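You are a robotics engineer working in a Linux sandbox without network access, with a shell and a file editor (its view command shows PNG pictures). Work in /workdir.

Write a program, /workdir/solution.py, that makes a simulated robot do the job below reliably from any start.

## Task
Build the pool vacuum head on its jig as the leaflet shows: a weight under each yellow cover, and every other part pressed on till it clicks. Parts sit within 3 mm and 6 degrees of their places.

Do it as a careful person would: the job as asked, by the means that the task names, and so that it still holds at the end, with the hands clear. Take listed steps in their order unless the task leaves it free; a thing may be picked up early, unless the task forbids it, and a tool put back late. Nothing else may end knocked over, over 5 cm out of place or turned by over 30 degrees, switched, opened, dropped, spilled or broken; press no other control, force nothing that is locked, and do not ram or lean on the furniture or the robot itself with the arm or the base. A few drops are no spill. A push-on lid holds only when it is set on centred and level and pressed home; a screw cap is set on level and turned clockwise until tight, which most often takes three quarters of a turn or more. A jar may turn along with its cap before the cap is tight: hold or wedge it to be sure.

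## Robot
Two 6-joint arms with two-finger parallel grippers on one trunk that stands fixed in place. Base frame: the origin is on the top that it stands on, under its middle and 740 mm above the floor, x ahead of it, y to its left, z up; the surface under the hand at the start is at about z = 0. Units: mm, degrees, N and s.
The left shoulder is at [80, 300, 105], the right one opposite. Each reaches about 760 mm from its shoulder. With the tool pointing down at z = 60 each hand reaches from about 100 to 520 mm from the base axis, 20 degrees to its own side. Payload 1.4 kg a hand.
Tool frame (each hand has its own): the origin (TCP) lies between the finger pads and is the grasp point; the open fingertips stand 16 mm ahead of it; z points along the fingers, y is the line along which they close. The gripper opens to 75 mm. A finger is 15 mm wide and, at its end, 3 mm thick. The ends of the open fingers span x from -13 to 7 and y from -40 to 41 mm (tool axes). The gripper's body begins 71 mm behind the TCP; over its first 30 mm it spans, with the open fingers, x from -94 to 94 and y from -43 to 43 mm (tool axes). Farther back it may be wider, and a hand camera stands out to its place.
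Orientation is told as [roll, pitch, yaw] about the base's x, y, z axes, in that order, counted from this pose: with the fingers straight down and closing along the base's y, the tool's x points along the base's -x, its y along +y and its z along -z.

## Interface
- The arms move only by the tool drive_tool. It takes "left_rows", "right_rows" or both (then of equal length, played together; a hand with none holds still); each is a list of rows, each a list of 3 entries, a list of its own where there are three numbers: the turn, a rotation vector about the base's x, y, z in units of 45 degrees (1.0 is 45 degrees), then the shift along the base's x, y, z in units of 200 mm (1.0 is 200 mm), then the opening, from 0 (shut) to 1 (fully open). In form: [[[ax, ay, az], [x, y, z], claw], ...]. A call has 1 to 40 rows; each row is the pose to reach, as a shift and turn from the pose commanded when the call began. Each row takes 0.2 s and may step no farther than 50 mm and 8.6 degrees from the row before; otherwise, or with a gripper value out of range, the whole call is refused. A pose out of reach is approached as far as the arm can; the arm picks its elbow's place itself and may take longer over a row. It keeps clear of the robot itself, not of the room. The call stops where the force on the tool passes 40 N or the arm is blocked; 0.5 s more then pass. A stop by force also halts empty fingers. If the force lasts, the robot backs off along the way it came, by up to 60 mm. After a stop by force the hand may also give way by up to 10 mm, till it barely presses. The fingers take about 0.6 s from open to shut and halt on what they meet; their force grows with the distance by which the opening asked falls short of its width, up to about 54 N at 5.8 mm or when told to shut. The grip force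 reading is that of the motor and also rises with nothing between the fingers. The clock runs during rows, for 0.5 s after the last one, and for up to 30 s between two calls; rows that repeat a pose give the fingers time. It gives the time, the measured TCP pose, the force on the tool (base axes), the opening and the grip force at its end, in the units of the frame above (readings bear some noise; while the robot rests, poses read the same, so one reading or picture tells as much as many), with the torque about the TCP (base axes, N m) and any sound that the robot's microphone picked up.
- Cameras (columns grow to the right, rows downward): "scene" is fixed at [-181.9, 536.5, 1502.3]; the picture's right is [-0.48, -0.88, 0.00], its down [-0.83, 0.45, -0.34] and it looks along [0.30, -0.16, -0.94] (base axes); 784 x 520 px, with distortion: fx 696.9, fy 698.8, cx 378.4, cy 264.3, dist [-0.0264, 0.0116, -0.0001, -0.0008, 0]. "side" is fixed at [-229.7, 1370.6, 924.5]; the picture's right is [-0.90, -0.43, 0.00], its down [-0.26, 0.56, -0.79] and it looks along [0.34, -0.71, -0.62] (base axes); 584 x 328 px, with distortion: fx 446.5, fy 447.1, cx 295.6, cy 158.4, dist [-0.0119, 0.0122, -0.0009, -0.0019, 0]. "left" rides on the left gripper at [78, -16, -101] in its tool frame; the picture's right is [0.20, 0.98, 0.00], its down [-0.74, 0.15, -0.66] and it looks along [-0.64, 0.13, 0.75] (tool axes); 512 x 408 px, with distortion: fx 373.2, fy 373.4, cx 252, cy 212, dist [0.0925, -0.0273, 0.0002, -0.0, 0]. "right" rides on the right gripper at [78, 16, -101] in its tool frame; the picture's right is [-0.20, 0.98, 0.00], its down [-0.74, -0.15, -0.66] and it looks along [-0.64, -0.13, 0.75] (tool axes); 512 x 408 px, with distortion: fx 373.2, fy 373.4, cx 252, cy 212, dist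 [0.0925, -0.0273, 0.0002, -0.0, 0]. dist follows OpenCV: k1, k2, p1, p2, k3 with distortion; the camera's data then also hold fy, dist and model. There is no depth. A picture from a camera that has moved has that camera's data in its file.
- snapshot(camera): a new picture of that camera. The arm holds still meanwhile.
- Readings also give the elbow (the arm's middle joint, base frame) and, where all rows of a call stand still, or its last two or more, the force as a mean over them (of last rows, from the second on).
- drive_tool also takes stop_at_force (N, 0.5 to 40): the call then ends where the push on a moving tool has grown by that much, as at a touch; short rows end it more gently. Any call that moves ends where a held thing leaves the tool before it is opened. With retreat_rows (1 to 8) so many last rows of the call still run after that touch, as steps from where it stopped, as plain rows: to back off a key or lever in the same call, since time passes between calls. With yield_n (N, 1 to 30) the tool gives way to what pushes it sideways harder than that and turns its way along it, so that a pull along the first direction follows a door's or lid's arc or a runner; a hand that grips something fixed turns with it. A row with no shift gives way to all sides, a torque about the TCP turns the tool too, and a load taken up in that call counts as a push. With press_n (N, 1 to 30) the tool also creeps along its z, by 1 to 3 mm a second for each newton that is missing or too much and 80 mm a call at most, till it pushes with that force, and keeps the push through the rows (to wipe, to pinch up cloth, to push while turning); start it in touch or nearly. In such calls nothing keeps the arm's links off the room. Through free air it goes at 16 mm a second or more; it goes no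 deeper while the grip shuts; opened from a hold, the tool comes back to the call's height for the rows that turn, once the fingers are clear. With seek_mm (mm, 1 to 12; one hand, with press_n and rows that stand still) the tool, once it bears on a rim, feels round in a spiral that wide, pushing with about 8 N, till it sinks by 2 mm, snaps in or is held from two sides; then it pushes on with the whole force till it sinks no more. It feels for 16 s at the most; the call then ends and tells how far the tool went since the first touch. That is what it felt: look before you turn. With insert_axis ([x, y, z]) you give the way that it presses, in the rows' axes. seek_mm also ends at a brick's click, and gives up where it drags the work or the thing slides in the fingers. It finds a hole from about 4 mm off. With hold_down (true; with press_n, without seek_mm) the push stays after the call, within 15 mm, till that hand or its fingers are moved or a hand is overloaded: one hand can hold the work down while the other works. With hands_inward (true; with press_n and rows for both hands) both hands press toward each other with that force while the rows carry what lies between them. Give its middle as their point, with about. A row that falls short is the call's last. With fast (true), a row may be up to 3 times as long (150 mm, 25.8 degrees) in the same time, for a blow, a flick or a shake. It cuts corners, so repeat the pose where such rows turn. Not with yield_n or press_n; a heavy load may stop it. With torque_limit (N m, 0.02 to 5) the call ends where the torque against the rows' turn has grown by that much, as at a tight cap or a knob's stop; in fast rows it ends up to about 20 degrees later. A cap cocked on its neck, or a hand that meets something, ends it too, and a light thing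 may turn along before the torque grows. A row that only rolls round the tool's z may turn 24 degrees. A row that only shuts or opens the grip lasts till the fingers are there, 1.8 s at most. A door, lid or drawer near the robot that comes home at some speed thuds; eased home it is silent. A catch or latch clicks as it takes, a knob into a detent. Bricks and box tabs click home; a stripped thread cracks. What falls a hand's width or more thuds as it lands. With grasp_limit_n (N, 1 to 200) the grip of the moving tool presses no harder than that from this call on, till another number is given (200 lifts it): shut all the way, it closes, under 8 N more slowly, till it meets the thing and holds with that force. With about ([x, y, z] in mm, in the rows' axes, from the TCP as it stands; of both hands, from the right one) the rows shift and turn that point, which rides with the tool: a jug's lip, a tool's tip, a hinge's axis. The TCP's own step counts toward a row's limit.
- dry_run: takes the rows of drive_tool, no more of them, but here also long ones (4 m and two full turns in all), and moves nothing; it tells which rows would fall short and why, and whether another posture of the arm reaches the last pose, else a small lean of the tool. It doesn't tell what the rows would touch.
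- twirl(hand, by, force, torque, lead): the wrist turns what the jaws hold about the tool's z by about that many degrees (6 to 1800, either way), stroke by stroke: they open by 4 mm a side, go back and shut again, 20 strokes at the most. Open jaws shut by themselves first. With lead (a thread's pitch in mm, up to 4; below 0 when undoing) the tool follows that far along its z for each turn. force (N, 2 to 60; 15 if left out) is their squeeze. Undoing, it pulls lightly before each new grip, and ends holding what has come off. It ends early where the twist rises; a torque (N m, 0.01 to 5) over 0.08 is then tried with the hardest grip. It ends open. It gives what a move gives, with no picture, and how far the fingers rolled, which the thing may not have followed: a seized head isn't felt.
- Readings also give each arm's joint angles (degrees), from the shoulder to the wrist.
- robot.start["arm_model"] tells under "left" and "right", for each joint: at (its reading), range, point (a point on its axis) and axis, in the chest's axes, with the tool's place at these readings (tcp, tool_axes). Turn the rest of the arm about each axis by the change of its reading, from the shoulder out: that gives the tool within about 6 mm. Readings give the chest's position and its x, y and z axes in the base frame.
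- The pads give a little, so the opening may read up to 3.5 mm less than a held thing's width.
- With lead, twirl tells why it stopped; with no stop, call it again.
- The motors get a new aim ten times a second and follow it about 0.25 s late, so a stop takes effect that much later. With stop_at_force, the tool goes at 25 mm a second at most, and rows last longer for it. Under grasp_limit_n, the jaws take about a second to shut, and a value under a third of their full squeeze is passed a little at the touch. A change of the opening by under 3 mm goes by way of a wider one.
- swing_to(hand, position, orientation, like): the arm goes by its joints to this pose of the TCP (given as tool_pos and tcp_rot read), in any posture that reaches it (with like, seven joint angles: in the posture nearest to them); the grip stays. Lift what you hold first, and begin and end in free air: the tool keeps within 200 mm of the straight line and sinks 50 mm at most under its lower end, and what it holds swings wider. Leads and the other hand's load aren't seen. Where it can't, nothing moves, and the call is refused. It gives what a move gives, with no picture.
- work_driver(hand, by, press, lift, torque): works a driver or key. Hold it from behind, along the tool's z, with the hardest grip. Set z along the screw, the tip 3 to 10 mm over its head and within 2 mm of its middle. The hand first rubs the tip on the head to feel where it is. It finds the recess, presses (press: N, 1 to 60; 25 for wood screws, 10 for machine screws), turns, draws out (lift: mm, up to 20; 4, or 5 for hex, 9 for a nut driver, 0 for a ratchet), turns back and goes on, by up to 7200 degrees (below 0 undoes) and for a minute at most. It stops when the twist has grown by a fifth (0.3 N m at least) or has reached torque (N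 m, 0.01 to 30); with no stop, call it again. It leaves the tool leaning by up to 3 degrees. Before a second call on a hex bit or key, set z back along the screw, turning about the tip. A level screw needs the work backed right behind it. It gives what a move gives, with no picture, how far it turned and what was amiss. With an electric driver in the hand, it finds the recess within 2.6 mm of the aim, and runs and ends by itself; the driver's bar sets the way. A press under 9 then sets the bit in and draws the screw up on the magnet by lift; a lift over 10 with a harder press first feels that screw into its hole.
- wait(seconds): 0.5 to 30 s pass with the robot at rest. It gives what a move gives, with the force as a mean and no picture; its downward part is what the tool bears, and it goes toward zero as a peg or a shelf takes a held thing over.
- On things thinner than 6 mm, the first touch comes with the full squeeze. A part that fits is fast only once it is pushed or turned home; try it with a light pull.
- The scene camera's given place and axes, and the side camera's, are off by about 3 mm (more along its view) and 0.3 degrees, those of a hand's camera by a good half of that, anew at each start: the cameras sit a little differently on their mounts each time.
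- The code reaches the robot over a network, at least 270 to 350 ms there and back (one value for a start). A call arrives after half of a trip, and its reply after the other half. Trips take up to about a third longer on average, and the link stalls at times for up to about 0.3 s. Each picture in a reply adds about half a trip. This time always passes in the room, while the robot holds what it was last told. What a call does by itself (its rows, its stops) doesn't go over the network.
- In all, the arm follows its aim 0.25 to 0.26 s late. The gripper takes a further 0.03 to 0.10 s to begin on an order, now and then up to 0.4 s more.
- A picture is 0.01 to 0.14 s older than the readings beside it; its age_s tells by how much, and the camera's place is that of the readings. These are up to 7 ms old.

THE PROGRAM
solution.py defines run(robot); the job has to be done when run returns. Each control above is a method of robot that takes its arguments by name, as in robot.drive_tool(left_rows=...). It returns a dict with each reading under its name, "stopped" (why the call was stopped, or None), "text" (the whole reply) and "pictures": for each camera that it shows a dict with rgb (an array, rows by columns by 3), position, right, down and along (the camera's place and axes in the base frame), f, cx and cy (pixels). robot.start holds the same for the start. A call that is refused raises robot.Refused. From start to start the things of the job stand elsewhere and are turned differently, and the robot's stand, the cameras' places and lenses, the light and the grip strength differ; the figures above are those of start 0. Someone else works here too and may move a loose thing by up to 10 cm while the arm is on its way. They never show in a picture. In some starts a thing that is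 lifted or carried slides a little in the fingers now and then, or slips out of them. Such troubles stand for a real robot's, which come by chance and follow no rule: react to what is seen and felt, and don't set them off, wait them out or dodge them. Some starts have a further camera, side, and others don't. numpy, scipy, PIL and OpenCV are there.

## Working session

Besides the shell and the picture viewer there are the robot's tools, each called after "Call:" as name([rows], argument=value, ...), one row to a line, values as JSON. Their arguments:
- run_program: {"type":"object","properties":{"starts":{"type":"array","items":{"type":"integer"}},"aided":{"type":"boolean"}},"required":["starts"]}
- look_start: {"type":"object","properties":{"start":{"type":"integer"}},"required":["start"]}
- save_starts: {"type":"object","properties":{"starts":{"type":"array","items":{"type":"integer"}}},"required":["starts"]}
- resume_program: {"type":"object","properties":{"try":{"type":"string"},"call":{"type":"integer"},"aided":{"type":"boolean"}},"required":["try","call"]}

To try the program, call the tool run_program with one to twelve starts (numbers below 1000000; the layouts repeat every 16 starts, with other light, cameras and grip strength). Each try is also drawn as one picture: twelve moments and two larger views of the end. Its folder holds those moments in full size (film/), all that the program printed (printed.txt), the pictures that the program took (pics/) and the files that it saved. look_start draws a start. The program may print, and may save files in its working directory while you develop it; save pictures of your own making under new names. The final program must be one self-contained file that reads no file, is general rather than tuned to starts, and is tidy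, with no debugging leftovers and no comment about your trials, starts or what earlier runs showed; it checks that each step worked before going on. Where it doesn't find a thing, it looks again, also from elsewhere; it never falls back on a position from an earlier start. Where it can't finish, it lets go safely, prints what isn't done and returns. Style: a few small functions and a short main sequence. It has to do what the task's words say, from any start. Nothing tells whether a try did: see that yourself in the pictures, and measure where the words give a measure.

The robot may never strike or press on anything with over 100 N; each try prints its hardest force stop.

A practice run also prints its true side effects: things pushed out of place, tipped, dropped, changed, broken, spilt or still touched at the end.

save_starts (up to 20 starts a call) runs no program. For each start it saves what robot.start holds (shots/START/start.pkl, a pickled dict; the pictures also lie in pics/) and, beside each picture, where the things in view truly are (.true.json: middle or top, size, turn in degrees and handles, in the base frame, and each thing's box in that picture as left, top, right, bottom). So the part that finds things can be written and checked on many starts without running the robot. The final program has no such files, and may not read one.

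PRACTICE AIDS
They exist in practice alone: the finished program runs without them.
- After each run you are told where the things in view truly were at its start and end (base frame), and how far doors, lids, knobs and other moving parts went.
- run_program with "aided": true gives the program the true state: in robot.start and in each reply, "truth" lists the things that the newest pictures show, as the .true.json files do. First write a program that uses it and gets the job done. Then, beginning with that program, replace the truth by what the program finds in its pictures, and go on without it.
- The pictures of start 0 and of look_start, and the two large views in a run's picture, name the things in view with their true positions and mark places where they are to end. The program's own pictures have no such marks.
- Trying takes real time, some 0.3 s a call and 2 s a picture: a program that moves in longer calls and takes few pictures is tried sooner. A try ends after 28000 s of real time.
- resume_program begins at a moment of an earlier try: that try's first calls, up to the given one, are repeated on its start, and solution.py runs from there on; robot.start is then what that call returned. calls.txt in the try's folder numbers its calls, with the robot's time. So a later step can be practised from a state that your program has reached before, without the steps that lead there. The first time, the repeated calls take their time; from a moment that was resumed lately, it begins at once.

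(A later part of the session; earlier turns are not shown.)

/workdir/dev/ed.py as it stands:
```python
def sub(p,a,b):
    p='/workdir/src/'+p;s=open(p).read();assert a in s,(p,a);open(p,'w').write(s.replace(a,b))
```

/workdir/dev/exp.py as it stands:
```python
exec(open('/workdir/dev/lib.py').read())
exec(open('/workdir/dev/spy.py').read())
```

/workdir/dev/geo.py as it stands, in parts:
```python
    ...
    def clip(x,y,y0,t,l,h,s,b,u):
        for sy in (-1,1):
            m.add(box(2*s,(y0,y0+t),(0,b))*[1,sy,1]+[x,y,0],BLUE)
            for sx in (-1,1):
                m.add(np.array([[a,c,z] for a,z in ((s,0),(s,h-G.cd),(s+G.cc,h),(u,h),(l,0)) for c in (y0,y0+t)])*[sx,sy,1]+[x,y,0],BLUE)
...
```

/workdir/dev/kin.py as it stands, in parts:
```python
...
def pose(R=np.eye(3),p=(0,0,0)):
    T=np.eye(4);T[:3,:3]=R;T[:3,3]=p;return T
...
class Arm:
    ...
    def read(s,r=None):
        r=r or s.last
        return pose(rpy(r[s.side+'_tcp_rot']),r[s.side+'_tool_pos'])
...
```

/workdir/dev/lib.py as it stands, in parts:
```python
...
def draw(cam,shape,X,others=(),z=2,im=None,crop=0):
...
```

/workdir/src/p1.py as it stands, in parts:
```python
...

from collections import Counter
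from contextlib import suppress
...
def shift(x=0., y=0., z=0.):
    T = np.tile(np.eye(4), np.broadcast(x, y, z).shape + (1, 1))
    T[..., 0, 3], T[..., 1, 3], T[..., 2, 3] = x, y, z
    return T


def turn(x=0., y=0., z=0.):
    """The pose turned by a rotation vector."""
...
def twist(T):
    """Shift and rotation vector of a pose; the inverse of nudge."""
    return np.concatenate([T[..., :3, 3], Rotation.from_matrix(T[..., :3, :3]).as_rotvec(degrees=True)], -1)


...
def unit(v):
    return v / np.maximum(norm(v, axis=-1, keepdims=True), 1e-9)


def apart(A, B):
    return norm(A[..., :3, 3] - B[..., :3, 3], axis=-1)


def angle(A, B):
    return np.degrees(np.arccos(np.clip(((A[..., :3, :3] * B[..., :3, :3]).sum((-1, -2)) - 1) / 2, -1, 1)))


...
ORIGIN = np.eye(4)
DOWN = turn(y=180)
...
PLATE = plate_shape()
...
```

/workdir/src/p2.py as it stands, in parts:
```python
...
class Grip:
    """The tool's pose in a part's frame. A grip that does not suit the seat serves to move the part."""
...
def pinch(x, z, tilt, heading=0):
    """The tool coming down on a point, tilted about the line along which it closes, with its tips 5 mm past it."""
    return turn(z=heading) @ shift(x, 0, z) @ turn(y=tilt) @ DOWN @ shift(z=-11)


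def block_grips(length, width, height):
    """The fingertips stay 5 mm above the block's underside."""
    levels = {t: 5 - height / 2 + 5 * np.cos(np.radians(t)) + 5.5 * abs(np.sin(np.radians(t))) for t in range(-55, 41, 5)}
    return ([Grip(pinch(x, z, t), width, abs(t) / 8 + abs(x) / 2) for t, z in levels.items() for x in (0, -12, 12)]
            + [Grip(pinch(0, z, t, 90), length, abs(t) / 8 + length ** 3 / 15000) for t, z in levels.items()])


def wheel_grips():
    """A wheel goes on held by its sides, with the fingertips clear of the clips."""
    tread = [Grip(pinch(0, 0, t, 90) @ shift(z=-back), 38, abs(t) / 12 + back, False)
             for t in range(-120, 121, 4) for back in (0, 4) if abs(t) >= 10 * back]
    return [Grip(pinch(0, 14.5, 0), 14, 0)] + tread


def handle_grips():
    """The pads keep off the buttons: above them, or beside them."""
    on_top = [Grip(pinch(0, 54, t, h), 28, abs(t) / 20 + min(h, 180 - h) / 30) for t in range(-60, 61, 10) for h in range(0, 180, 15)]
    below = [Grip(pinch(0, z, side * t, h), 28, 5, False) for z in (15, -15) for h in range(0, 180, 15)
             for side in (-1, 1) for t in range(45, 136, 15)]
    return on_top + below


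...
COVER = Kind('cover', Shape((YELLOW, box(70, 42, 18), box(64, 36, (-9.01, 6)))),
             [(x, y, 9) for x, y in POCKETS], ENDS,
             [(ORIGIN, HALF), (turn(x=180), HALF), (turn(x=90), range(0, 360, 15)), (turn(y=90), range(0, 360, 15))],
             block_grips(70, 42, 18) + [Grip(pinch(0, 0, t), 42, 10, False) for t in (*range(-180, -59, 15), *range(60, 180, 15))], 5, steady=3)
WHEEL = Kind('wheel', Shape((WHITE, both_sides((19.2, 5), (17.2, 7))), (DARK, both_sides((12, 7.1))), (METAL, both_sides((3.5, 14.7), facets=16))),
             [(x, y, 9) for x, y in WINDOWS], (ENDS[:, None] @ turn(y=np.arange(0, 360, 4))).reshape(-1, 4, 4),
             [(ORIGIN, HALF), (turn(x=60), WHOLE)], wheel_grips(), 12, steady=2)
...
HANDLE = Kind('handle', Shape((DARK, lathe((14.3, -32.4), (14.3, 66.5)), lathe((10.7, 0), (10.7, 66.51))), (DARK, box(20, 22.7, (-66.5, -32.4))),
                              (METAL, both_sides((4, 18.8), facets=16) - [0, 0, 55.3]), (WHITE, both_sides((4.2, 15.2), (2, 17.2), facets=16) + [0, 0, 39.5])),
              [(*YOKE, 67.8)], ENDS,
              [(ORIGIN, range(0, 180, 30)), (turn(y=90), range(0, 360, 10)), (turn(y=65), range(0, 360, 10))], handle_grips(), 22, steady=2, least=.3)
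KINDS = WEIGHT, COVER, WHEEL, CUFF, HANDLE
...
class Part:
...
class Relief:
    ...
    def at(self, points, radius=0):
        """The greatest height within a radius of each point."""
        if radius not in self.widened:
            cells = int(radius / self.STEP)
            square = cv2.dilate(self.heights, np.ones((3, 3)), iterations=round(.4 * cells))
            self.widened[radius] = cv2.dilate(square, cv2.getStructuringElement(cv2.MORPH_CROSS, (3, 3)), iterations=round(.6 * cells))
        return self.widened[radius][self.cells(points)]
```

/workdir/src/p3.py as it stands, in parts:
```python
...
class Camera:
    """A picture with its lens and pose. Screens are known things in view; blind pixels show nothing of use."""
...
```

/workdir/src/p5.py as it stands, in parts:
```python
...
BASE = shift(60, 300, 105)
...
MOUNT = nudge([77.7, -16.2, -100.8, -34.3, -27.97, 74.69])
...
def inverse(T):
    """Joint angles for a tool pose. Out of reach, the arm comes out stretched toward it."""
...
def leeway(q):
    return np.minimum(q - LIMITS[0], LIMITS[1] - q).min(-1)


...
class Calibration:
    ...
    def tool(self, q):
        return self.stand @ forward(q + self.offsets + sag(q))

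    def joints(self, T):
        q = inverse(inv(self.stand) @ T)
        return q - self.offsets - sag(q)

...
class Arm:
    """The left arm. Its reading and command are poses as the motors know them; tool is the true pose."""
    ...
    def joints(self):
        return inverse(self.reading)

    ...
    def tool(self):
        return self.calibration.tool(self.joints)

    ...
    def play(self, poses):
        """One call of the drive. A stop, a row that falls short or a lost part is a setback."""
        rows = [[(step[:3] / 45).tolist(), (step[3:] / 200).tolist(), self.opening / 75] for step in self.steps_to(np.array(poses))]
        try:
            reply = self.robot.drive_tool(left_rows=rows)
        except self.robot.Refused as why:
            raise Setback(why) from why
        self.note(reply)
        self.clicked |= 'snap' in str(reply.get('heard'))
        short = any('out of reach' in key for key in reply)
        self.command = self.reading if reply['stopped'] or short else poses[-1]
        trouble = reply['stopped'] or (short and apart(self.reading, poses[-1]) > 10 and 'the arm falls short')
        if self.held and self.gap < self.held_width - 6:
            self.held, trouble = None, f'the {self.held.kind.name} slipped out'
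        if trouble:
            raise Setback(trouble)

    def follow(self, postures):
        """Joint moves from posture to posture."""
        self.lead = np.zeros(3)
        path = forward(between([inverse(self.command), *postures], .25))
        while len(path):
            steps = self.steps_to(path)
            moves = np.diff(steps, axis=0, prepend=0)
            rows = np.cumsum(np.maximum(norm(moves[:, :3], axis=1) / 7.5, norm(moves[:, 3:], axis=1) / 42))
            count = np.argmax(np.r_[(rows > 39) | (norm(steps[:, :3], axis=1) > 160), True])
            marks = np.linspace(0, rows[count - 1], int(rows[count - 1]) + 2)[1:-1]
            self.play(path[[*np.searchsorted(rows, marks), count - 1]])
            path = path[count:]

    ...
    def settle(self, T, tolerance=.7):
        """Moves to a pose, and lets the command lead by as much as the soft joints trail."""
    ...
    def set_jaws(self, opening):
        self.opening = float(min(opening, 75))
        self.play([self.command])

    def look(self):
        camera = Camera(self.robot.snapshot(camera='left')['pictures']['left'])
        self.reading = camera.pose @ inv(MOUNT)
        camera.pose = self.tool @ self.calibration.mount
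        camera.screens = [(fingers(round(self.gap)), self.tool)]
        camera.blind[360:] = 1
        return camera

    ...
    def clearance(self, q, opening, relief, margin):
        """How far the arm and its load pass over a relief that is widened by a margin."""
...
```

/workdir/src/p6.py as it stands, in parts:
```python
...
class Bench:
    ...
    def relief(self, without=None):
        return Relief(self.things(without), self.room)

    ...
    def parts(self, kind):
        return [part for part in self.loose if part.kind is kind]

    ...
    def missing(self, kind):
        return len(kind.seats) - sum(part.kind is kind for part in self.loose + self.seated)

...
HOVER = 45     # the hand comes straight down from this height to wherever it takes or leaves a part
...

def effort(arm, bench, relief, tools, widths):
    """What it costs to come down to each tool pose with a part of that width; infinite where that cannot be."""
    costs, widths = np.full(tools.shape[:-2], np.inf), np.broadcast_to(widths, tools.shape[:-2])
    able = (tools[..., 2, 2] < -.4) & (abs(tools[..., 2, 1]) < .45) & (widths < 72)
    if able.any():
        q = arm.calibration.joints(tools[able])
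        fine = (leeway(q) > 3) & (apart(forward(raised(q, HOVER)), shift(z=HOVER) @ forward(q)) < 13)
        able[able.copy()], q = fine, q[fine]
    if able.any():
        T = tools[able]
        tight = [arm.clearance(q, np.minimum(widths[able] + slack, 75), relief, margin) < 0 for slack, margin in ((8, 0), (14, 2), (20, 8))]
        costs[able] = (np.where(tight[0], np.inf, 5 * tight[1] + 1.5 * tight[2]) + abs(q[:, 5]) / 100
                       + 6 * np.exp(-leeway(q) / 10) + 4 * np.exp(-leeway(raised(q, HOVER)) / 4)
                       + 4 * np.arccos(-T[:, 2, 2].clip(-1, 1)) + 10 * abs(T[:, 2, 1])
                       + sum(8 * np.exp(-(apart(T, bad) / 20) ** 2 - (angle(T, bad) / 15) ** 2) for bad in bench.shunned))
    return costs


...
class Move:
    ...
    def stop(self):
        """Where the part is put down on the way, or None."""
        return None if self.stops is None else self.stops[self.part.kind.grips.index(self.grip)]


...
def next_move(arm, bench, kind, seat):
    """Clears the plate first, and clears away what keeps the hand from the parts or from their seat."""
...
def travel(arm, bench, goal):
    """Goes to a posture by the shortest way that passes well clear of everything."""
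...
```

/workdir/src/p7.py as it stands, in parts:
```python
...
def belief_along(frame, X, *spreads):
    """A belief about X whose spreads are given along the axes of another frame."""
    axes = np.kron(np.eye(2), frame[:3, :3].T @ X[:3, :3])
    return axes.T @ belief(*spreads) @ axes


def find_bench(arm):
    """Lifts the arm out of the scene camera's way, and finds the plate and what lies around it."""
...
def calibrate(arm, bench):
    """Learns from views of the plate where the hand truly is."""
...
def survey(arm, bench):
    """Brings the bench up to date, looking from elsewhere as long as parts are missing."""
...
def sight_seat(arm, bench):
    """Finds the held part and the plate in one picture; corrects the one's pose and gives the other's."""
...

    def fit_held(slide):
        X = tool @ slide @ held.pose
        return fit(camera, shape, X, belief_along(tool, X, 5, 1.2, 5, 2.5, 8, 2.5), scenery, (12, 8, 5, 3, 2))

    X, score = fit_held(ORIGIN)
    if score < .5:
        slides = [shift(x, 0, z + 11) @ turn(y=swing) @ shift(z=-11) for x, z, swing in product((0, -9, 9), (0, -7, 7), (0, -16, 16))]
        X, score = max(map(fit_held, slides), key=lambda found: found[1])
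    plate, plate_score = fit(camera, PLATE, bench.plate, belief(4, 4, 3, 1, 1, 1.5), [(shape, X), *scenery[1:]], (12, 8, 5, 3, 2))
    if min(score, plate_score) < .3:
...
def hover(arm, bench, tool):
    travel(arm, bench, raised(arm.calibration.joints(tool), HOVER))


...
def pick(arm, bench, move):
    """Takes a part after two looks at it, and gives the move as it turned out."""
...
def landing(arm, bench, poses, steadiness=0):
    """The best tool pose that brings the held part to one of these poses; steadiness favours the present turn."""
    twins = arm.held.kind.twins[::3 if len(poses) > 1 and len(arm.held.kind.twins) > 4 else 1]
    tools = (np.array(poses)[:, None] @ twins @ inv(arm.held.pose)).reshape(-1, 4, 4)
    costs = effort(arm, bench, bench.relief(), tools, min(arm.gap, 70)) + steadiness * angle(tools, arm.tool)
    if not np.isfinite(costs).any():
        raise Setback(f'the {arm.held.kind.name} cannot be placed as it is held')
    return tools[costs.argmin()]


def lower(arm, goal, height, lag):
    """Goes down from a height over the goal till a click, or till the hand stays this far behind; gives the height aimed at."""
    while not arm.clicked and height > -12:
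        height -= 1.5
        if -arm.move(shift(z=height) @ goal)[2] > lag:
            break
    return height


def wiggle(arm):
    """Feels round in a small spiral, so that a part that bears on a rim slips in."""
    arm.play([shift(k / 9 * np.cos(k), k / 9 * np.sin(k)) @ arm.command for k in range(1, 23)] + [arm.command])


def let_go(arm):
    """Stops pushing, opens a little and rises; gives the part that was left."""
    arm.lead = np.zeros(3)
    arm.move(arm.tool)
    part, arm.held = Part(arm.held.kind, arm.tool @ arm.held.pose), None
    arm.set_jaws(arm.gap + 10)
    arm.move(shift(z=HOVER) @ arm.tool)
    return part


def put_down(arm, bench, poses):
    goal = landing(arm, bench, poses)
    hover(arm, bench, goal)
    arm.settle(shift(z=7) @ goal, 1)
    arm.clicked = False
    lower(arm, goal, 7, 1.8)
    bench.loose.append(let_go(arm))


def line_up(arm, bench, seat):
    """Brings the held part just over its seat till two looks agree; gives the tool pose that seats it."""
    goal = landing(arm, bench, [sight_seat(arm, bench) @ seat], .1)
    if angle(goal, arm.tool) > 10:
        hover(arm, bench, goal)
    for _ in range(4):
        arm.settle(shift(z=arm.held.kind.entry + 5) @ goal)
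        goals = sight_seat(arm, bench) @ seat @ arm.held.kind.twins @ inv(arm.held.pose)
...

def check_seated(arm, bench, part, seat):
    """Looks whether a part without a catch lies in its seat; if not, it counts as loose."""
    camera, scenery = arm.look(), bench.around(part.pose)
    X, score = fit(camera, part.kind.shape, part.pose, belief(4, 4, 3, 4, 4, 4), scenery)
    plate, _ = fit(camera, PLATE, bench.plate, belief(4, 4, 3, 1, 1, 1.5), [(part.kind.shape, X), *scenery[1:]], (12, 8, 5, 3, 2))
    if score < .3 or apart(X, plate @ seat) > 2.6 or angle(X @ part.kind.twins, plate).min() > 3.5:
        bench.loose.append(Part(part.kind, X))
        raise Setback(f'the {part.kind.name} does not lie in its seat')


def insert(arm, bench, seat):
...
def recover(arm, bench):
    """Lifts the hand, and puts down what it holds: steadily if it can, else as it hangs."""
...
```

View /workdir/v/a.png

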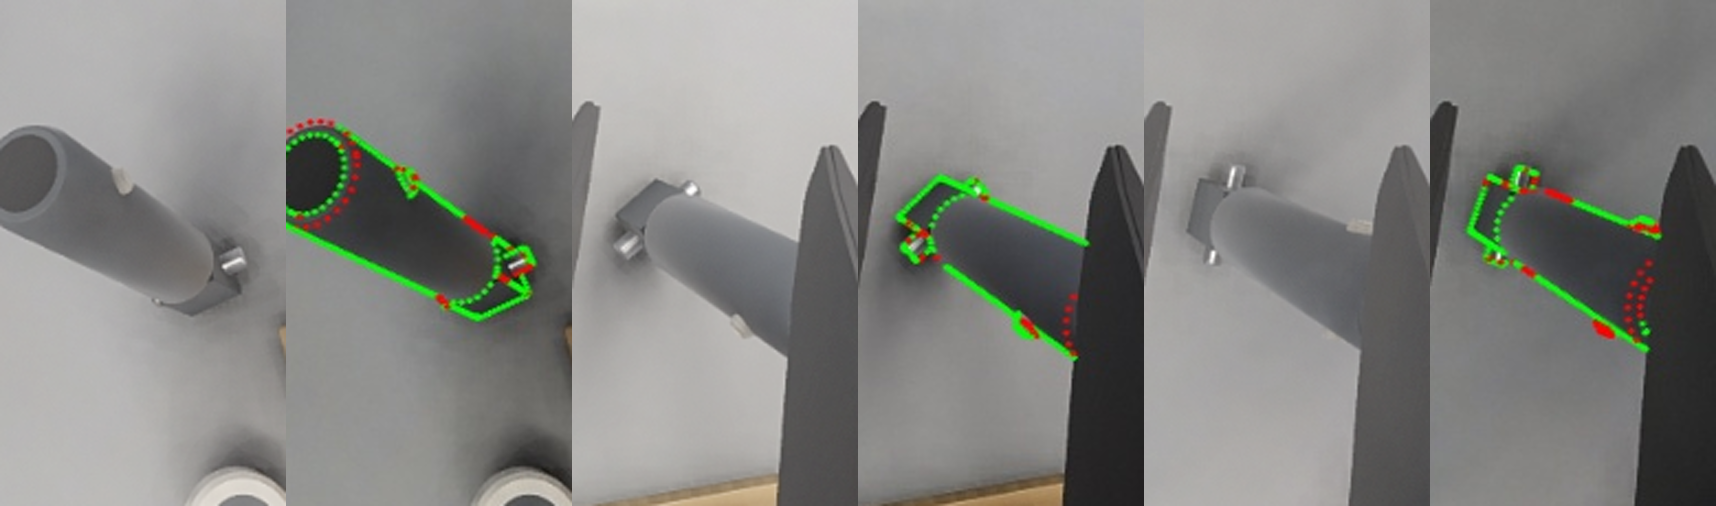

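```bash
cd /workdir; cat dev/ed.py; python - <<'E'
exec(open('/workdir/dev/ed.py').read())
sub('p5.py',"norm(moves[:, 3:], axis=1) / 42))","norm(moves[:, 3:], axis=1) / 42).clip(.025))")
sub('p5.py',"""        camera = Camera(self.robot.snapshot(camera='left')['pictures']['left'])
        self.reading = camera.pose @ inv(MOUNT)
""","""        \"\"\"The hand camera's picture, once the hand has come to rest.\"\"\"
        for _ in range(3):
            camera = Camera(self.robot.snapshot(camera='left')['pictures']['left'])
            before, self.reading = self.reading, camera.pose @ inv(MOUNT)
            if apart(before, self.reading) < 1.5 and angle(before, self.reading) < .5:
                break
""")
sub('p5.py',"""        self.clicked |= 'snap' in str(reply.get('heard'))
""","""        for sound in re.findall('snap|pop', str(reply.get('heard'))):
            self.clicked = sound == 'snap'
""")
sub('p1.py',"from collections import Counter","import re\nfrom collections import Counter")
sub('p2.py',"Grip(pinch(0, 14.5, 0), 14, 0)","Grip(pinch(0, 15.5, 0), 14, 0)")
sub('p2.py',"""    \"\"\"The pads keep off the buttons: above them, or beside them.\"\"\"
    on_top = [Grip(pinch(0, 54, t, h), 28, abs(t) / 20 + min(h, 180 - h) / 30) for t in range(-60, 61, 10) for h in range(0, 180, 15)]
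""","""    \"\"\"The handle goes on held between its buttons, and tilted so that the hand camera sees its pin.\"\"\"
    between_buttons = [Grip(pinch(0, 38, t, h), 28, abs(t - 15) / 5 + abs(h - 90) / 5) for t in (10, 15, 20) for h in (65, 78, 90, 102, 115)]
    on_top = [Grip(pinch(0, 54, t, h), 28, abs(t) / 20, False) for t in range(-60, 61, 10) for h in range(0, 180, 15)]
""")
sub('p2.py',"return on_top + below","return between_buttons + on_top + below")
sub('p2.py',"The fingertips stay 5 mm above","The fingertips stay 6 mm above")
sub('p2.py',"levels = {t: 5 - height / 2","levels = {t: 6 - height / 2")
sub('p6.py',"def effort(arm, bench, relief, tools, widths):","def effort(arm, bench, relief, tools, widths, tolerance=0):")
sub('p6.py',"relief, margin) < 0 for slack","relief, margin) < -tolerance for slack")
sub('p7.py',"min(arm.gap, 70)) +","min(arm.gap, 70), 3) +")
sub('p7.py',"""    def fit_held(slide):
        X = tool @ slide @ held.pose
        return fit(camera, shape, X, belief_along(tool, X, 5, 1.2, 5, 2.5, 8, 2.5), scenery, (12, 8, 5, 3, 2))

    X, score = fit_held(ORIGIN)
    if score < .5:
        slides = [shift(x, 0, z + 11) @ turn(y=swing) @ shift(z=-11) for x, z, swing in product((0, -9, 9), (0, -7, 7), (0, -16, 16))]
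        X, score = max(map(fit_held, slides), key=lambda found: found[1])
""","""    def fit_slid(x, z, swing):
        X = tool @ shift(x, 0, z + 11) @ turn(y=swing) @ shift(z=-11) @ held.pose
        return fit(camera, shape, X, belief_along(tool, X, 5, 1.2, 5, 2.5, 8, 2.5), scenery, (12, 8, 5, 3, 2))

    X = tool @ held.pose
    X, score = fit(camera, shape, X, belief_along(tool, X, .7, .7, .5, .7, .5, .7), scenery, (5, 3, 2))
    slides = product((0, -9, 9), (0, -7, 7), (0, -16, 16)) if score < .5 else [(0, 0, 0)]
    slid = max((fit_slid(*slide) for slide in slides), key=lambda found: found[1])
    if slid[1] > score + .08:
        X, score = slid
""")
s=open('src/p7.py').read()
a=s.index('def lower(');b=s.index('def check_seated')
s=s[:a]+'''def lower(arm, goal, height, lag):
    """Goes down from a height over the goal till a click, or till the hand stays this far behind; gives the height aimed at."""
    while not arm.clicked and height > -12:
        height -= 1.5
        miss = arm.move(shift(z=height) @ goal)
        if -miss[2] > lag:
            break
        if height > arm.held.kind.entry:
            arm.lead += np.clip(.7 * miss, -1, 1) * [1, 1, .5]
    return height


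def wiggle(arm):
    """Feels round in a small spiral, so that a part that bears on a rim slips in."""
    arm.play([shift(k / 9 * np.cos(k), k / 9 * np.sin(k)) @ arm.command for k in range(1, 23)] + [arm.command])


def let_go(arm):
    """Opens a little and rises; gives the part that was left."""
    part, arm.held = Part(arm.held.kind, arm.tool @ arm.held.pose), None
    arm.set_jaws(arm.gap + 10)
    arm.move(shift(z=HOVER) @ arm.tool)
    return part


def put_down(arm, bench, poses):
    goal = landing(arm, bench, poses)
    hover(arm, bench, goal)
    arm.settle(shift(z=7) @ goal, 1)
    arm.clicked = False
    arm.move(shift(z=lower(arm, goal, 7, 1.8) + 1.5) @ goal)
    bench.loose.append(let_go(arm))


def line_up(arm, bench, seat):
    """Brings the held part just over its seat till two looks agree; gives the tool pose that seats it."""
    plate = sight_seat(arm, bench)
    goal = plate @ inv(bench.plate) @ landing(arm, bench, [bench.plate @ seat], .1)
    if angle(goal, arm.tool) > 10:
        hover(arm, bench, goal)
    for _ in range(4):
        arm.settle(shift(z=arm.held.kind.entry + 7) @ goal, 1)
        goals = sight_seat(arm, bench) @ seat @ arm.held.kind.twins @ inv(arm.held.pose)
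        before, goal = goal, goals[angle(goals, goal).argmin()]
        if norm((goal - before)[:2, 3]) < 1.5 and angle(goal, before) < 2.5:
            break
    return goal


def press_home(arm, goal):
    """Lowers the held part into its seat; tells whether it clicked or, if it has no catch, sank."""
    kind = arm.held.kind
    arm.clicked = False
    height = lower(arm, goal, kind.entry + 7, 2.8 if kind.clicks else 2)
    if not arm.clicked:
        wiggle(arm)
    proud = (arm.tool - goal)[2, 3]
    if not kind.clicks:
        return proud < 2.6
    lower(arm, goal, height, 7 if proud < 6 else 4)
    return arm.clicked


'''+s[b:]
open('src/p7.py','w').write(s)
E
cat > dev/spy.py <<'E'
# development harness: logs every step, keeps the pictures and the winning fits
import traceback,builtins
_G=globals();_S=dict(fits=[],n=0,t=0,cam=None,truth=None)
def _log(*a): builtins.print(*a,file=_S['f'],flush=True)
def print(*a): _log('!!',*a);builtins.print('%.0fs'%_S['t'],*a) if not str(a[0]).startswith('Trying') else 0
def _wrap(name,after=None,before=None):
    f=_G[name]
    def g(*a,**k):
        if before: before(*a,**k)
        _S['fits']=[] if name in('measure','sight_seat','check_seated') else _S['fits'];r=None
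        try: r=f(*a,**k);return r
        finally:
            if after: after(r,*a,**k)
    _G[name]=g
_fit=fit
def fit(camera,shape,X,prior,others=(),*a,**k):
    r=_fit(camera,shape,X,prior,others,*a,**k);_S['fits'].append((camera,shape,X,r[0],r[1],others))
    if shape is PLATE and _S.get('cal'): _S['calfits'].append('%.2f'%r[1])
    return r
def _name(sh): return next((k for k,v in _G.items() if v is sh or getattr(v,'shape',0) is sh and isinstance(v,Kind)),None)
def _shown(tag,arm):
    im=None;o=[];keep=[]
    for sh in dict.fromkeys(f[1] for f in _S['fits']):
        F=[f for f in _S['fits'] if f[1] is sh];c,_,X0,X,sc,others=max(F,key=lambda f:f[4])
        if tag=='seat' and sh is not PLATE:
            c,_,X0,X,sc,others=min(F,key=lambda f:abs(f[3]-arm.tool@arm.held.pose).sum());o+=['(%.2f %.2f)'%(F[0][4],max(f[4] for f in F[1:]))]
        im=draw(c,sh,X,others,im=im,z=1);keep.append((_name(sh),F[0][2],X,[(_name(s),Y) for s,Y in others]))
        o+=['%.2f/%d'%(sc,len(F)),(X-F[0][2])[:3,3].round(1),twist(X@inv(F[0][2]))[3:].round(1)]
    if im is not None: cv2.imwrite('f%04d_%s.jpg'%(_S['n'],tag),im);pickle.dump((c.pose,arm.tool,arm.gap,keep),open('f%04d.pkl'%_S['n'],'wb'))
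    _log('  #%d'%_S['n'],tag,*o)
_wrap('measure',lambda r,arm,b,p,*a:_shown('m_'+p.kind.name[:3],arm))
_wrap('sight_seat',lambda r,arm,b:_shown('seat',arm))
_wrap('check_seated',lambda r,arm,b,p,s:_shown('check',arm))
_wrap('calibrate',lambda r,arm,b:(_S.update(cal=0),_log('cal',*_S['calfits'],twist(inv(BASE)@arm.calibration.stand@BASE),arm.calibration.offsets)),lambda *a:_S.update(cal=1,calfits=[]))
_wrap('survey',lambda r,arm,b:_log('%.0fs cpu %.0f call %d survey'%(_S['t'],time.process_time(),_S['n']),[b.missing(k) for k in KINDS],'seated',len(b.seated)))
def _mv(m): return None if m is None else '%s at %s like %.2f cost %.0f w %d skew %d q %s stop %s'%(m.part.kind.name,m.part.pose[:3,3].round(),m.part.likeness,m.cost,m.grip.width,m.skew,inverse(m.tool).round(),None if m.stop is None else (m.stop[:3,3].round(),m.stop[2,:3].round(1)))
_wrap('next_move',lambda r,*a:_log(' plan',_mv(r)))
_wrap('pick',lambda r,arm,*a:_log(' picked',_mv(r),'gap',arm.gap))
_wrap('press_home',lambda r,arm,g:_log(' pressed',arm.held and arm.held.kind.name,r,(arm.tool-g)[:3,3].round(1),'lead',arm.lead.round(1),'lags',*_S['lags']),lambda *a:_S.update(lags=[]))
_wrap('put_down',lambda r,arm,*a:_log(' put down lags',*_S['lags']),lambda *a:_S.update(lags=[]))
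_wrap('wiggle',lambda *a:_S['lags'].append('W'))
_move=Arm.move;_S['lags']=[]
def _m(self,*a,**k):
    c=self.clicked;r=_move(self,*a,**k);_S['lags'].append('%.1f'%-r[2]+('*' if self.clicked and not c else ''));return r
Arm.move=_m
_look=Arm.look
def _l(self):
    n,b=_S['n'],self.reading;c=_look(self)
    if _S['n']>n+1: _log('  look x%d moved %.1f %.1f'%(_S['n']-n,apart(b,self.reading),angle(b,self.reading)))
    return c
Arm.look=_l
class _Robot:
    def __init__(s,r): s.r=r;s.start=r.start;s.Refused=r.Refused
    def drive_tool(s,**k):
        _S['n']+=1;r=s.r.drive_tool(**k);_S['t']=r['time'];_S['last']=r
        x={a:v for a,v in r.items() if not a.startswith(('left_','right_','chest','left joints','right joints','stopped in')) and a not in('text','time','truth','pictures') and v and v!='snap'}
        F=norm(r['left_ft_force'])
        if x or F>25: _log('  call',_S['n'],x,'F',r['left_ft_force'],'at',r['left_tool_pos'])
        return r
    def snapshot(s,**k):
        _S['n']+=1;return s.r.snapshot(**k)
_run=run
def run(robot):
    _S['f']=open('out.txt','w');t0=time.time()
    try: _run(_Robot(robot))
    except Exception: _log(traceback.format_exc());raise
    finally: _log('real',time.strftime('%H:%M:%S',time.gmtime(t0)),time.strftime('%H:%M:%S'))
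E
cat > dev/exp2.py <<'E'
def pulls(arm,goal,name):
    def st(tag): r=_S['last'];_log('   ',name,tag,'dev',(arm.tool-goal)[:3,3].round(1),'F',r['left_ft_force'],r.get('heard'),arm.clicked)
    def step(*v): arm.play([shift(*v)@arm.command]*2);st(v)
    st('start');step(0,0,0)
    for k in range(12):
        step(0,0,1)
        if not arm.clicked: break
    for k in range(16):
        step(0,0,-1)
        if arm.clicked: break
    step(0,0,-1);step(0,0,-1)
    for v in ((2,0,0),(2,0,0),(-6,0,0),(-2,0,0),(4,2,0),(0,2,0),(0,-6,0),(0,-2,0),(0,4,0)): step(*v)
def _run(robot):
    arm=Arm(robot);bench=find_bench(arm);calibrate(arm,bench);survey(arm,bench)
    h=bench.parts(HANDLE)[0];cams=[];az=np.degrees(np.arctan2(*(h.pose[:3,3]-BASE[:3,3])[1::-1]))
    for pitch,roll,spin,dz,dist in ((-10,0,0,-20,200),(20,0,0,0,220),(-10,20,90,-20,200),(-10,-20,-90,-20,200),(-20,-15,60,-20,190),(-20,15,-60,-20,190),(-30,0,0,-30,170),(0,0,0,45,130),(-10,-10,80,45,130),(-10,10,-80,45,130)):
        T=turn(z=az)@turn(y=pitch)@turn(x=roll)@turn(z=spin)@DOWN;C=T@MOUNT
        q=arm.calibration.joints(shift(*(h.pose[:3,3]+[0,0,dz]-dist*unit(C[:3,2]-.25*C[:3,1])-C[:3,3]))@T)
        ok=leeway(q)>2 and arm.clearance(q,75,bench.relief(),8)>5;_log('view',q.round(),ok)
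        if ok:
            with suppress(Setback): travel(arm,bench,q);cams.append((arm.look().pose,arm.tool,arm.gap,_S['n']))
    pickle.dump((h.pose,cams),open('handle.pkl','wb'))
    for kind in (WHEEL,HANDLE,COVER):
        seat=shift(*kind.seats[0])
        for _ in range(6):
            try:
                survey(arm,bench)
                move=pick(arm,bench,next_move(arm,bench,kind,bench.plate@seat))
                if move.stop is not None: put_down(arm,bench,[move.stop]);continue
                hover(arm,bench,landing(arm,bench,[bench.plate@seat]))
                for _ in range(3):
                    goal=line_up(arm,bench,seat)
                    if press_home(arm,goal): pulls(arm,goal,kind.name);break
                    arm.move(shift(z=kind.entry+15)@goal)
                let_go(arm);bench.seated.append(Part(kind,bench.plate@seat));break
            except Setback as e: print(e);recover(arm,bench)
E
cat >> dev/exp.py <<'E'
exec(open('/workdir/dev/exp2.py').read())
E
python -c "
import sys;sys.path.insert(0,'dev');import exp"
```

```text
def sub(p,a,b):
    p='/workdir/src/'+p;s=open(p).read();assert a in s,(p,a);open(p,'w').write(s.replace(a,b))
```

Call:
run_program(starts=[39,40,35])

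```text
start 39: the program ran to its end; ended at 367 s after 217 calls; force stops 0; side effects: none; picture: runs/014_start39/film.png
truly, at the start (base frame, mm): steel weight middle [232.0, 14.0, 7.0], turned -14.0 degrees; steel weight middle [356.0, -106.0, 7.0], turned -150.0 degrees; steel weight middle [342.0, 85.0, 7.0], turned -130.0 degrees; steel weight middle [447.0, 20.0, 7.0], turned -164.0 degrees; vacuum wheel middle [222.0, 782.0, 14.0], turned 40.0 degrees; vacuum wheel middle [421.0, 456.0, 18.0], turned 69.0 degrees; vacuum wheel middle [279.0, 829.0, 18.0], turned -124.0 degrees; vacuum wheel middle [99.0, 663.0, 18.0], turned 11.0 degrees; vacuum wheel middle [306.0, 581.0, 18.0], turned 3.0 degrees; vacuum wheel middle [82.0, 541.0, 18.0], turned -15.0 degrees; vacuum wheel middle [565.0, 621.0, 18.0], turned 85.0 degrees; vacuum wheel middle [153.0, 645.0, 18.0], turned -76.0 degrees; weight cover middle [420.0, 270.0, 9.0], turned -88.0 degrees; weight cover middle [420.0, 190.0, 9.0], turned -93.0 degrees; weight cover middle [467.0, -75.0, 9.0], turned 149.0 degrees; weight cover middle [79.0, 125.0, 9.0], turned 40.0 degrees
truly, at the end (base frame, mm): steel weight middle [232.0, 14.0, 7.0], turned -14.0 degrees; steel weight middle [356.0, -106.0, 7.0], turned -150.0 degrees; steel weight middle [342.0, 85.0, 7.0], turned -130.0 degrees; steel weight middle [447.0, 20.0, 7.0], turned -164.0 degrees; vacuum wheel middle [222.0, 782.0, 14.0], turned 40.0 degrees; vacuum wheel middle [421.0, 456.0, 18.0], turned 69.0 degrees; vacuum wheel middle [279.0, 829.0, 18.0], turned -124.0 degrees; vacuum wheel middle [99.0, 663.0, 18.0], turned 11.0 degrees; vacuum wheel middle [306.0, 581.0, 18.0], turned 3.0 degrees; vacuum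 wheel middle [323.0, 204.0, 34.0], turned -90.0 degrees; vacuum wheel middle [565.0, 621.0, 18.0], turned 85.0 degrees; vacuum wheel middle [153.0, 645.0, 18.0], turned -76.0 degrees; weight cover middle [420.0, 270.0, 9.0], turned -88.0 degrees; weight cover middle [420.0, 190.0, 9.0], turned -93.0 degrees; weight cover middle [467.0, -75.0, 9.0], turned 149.0 degrees; weight cover middle [265.0, 213.0, 34.0], turned 90.0 degrees

start 40: the program ran to its end; ended at 394 s after 212 calls; force stops 0; side effects: none; picture: runs/014_start40/film.png
truly, at the start (base frame, mm): steel weight middle [378.0, -99.0, 7.0], turned 47.0 degrees; steel weight middle [129.0, -35.0, 7.0], turned -172.0 degrees; steel weight middle [188.0, 34.0, 7.0], turned 92.0 degrees; steel weight middle [470.0, -97.0, 7.0], turned 13.0 degrees; vacuum wheel middle [325.0, 800.0, 18.0], turned 140.0 degrees; vacuum wheel middle [585.0, 598.0, 18.0], turned 42.0 degrees; vacuum wheel middle [425.0, 805.0, 18.0], turned 119.0 degrees; vacuum wheel middle [214.0, 812.0, 18.0], turned -72.0 degrees; vacuum wheel middle [167.0, 730.0, 18.0], turned -142.0 degrees; vacuum wheel middle [252.0, 668.0, 27.0], turned 0.0 degrees; vacuum wheel middle [45.0, 614.0, 18.0], turned 66.0 degrees; vacuum wheel middle [522.0, 704.0, 18.0], turned -165.0 degrees; weight cover middle [422.0, 296.0, 9.0], turned 94.0 degrees; weight cover middle [410.0, 110.0, 9.0], turned -112.0 degrees; weight cover middle [446.0, 24.0, 9.0], turned 180.0 degrees; weight cover middle [288.0, -52.0, 9.0], turned -24.0 degrees
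truly, at the end (base frame, mm): steel weight middle [378.0, -99.0, 7.0], turned 47.0 degrees; steel weight middle [129.0, -35.0, 7.0], turned -172.0 degrees; steel weight middle [188.0, 34.0, 7.0], turned 92.0 degrees; steel weight middle [470.0, -97.0, 7.0], turned 13.0 degrees; vacuum wheel middle [325.0, 800.0, 18.0], turned 140.0 degrees; vacuum wheel middle [585.0, 598.0, 18.0], turned 42.0 degrees; vacuum wheel middle [425.0, 805.0, 18.0], turned 119.0 degrees; vacuum wheel middle [214.0, 812.0, 18.0], turned -72.0 degrees; vacuum wheel middle [167.0, 730.0, 18.0], turned -142.0 degrees; vacuum wheel middle [252.0, 668.0, 27.0], turned 0.0 degrees; vacuum wheel middle [323.0, 205.0, 34.0], turned -90.0 degrees; vacuum wheel middle [522.0, 704.0, 18.0], turned -165.0 degrees; weight cover middle [422.0, 296.0, 9.0], turned 94.0 degrees; weight cover middle [410.0, 110.0, 9.0], turned -112.0 degrees; weight cover middle [446.0, 24.0, 9.0], turned 180.0 degrees; weight cover middle [265.0, 211.0, 37.0], turned 89.0 degrees

start 35: the program ran to its end; ended at 332 s after 194 calls; force stops 0; side effects: none; picture: runs/014_start35/film.png
truly, at the start (base frame, mm): steel weight middle [144.0, 62.0, 7.0], turned 140.0 degrees; steel weight middle [231.0, 28.0, 7.0], turned 143.0 degrees; steel weight middle [340.0, 94.0, 7.0], turned -140.0 degrees; steel weight middle [197.0, -76.0, 7.0], turned -18.0 degrees; vacuum wheel middle [348.0, 787.0, 18.0], turned -76.0 degrees; vacuum wheel middle [290.0, 573.0, 18.0], turned -45.0 degrees; vacuum wheel middle [141.0, 648.0, 18.0], turned 11.0 degrees; vacuum wheel middle [106.0, 513.0, 18.0], turned -78.0 degrees; vacuum wheel middle [109.0, 764.0, 18.0], turned 117.0 degrees; vacuum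 wheel middle [530.0, 562.0, 14.0], turned -114.0 degrees; vacuum wheel middle [416.0, 329.0, 18.0], turned -173.0 degrees; vacuum wheel middle [560.0, 738.0, 14.0], turned 163.0 degrees; weight cover middle [411.0, 228.0, 9.0], turned 101.0 degrees; weight cover middle [422.0, 97.0, 9.0], turned 158.0 degrees; weight cover middle [406.0, -74.0, 9.0], turned -135.0 degrees; weight cover middle [531.0, 45.0, 9.0], turned 100.0 degrees
truly, at the end (base frame, mm): steel weight middle [144.0, 62.0, 7.0], turned 140.0 degrees; steel weight middle [231.0, 28.0, 7.0], turned 143.0 degrees; steel weight middle [340.0, 94.0, 7.0], turned -140.0 degrees; steel weight middle [197.0, -76.0, 7.0], turned -18.0 degrees; vacuum wheel middle [348.0, 787.0, 18.0], turned -76.0 degrees; vacuum wheel middle [322.0, 205.0, 34.0], turned -90.0 degrees; vacuum wheel middle [141.0, 648.0, 18.0], turned 11.0 degrees; vacuum wheel middle [106.0, 513.0, 18.0], turned -78.0 degrees; vacuum wheel middle [109.0, 764.0, 18.0], turned 117.0 degrees; vacuum wheel middle [530.0, 562.0, 14.0], turned -114.0 degrees; vacuum wheel middle [416.0, 329.0, 18.0], turned -173.0 degrees; vacuum wheel middle [500.0, 837.0, 14.0], turned 119.0 degrees; weight cover middle [265.0, 213.0, 34.0], turned 90.0 degrees; weight cover middle [422.0, 97.0, 9.0], turned 158.0 degrees; weight cover middle [406.0, -74.0, 9.0], turned -135.0 degrees; weight cover middle [531.0, 45.0, 9.0], turned 100.0 degrees
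223s no way to take a handle to its seat
232s no way to take a handle to its seat
236s no way to take a handle to its seat
240s no way to take a handle to its seat
244s no way to take a handle to its seat
```

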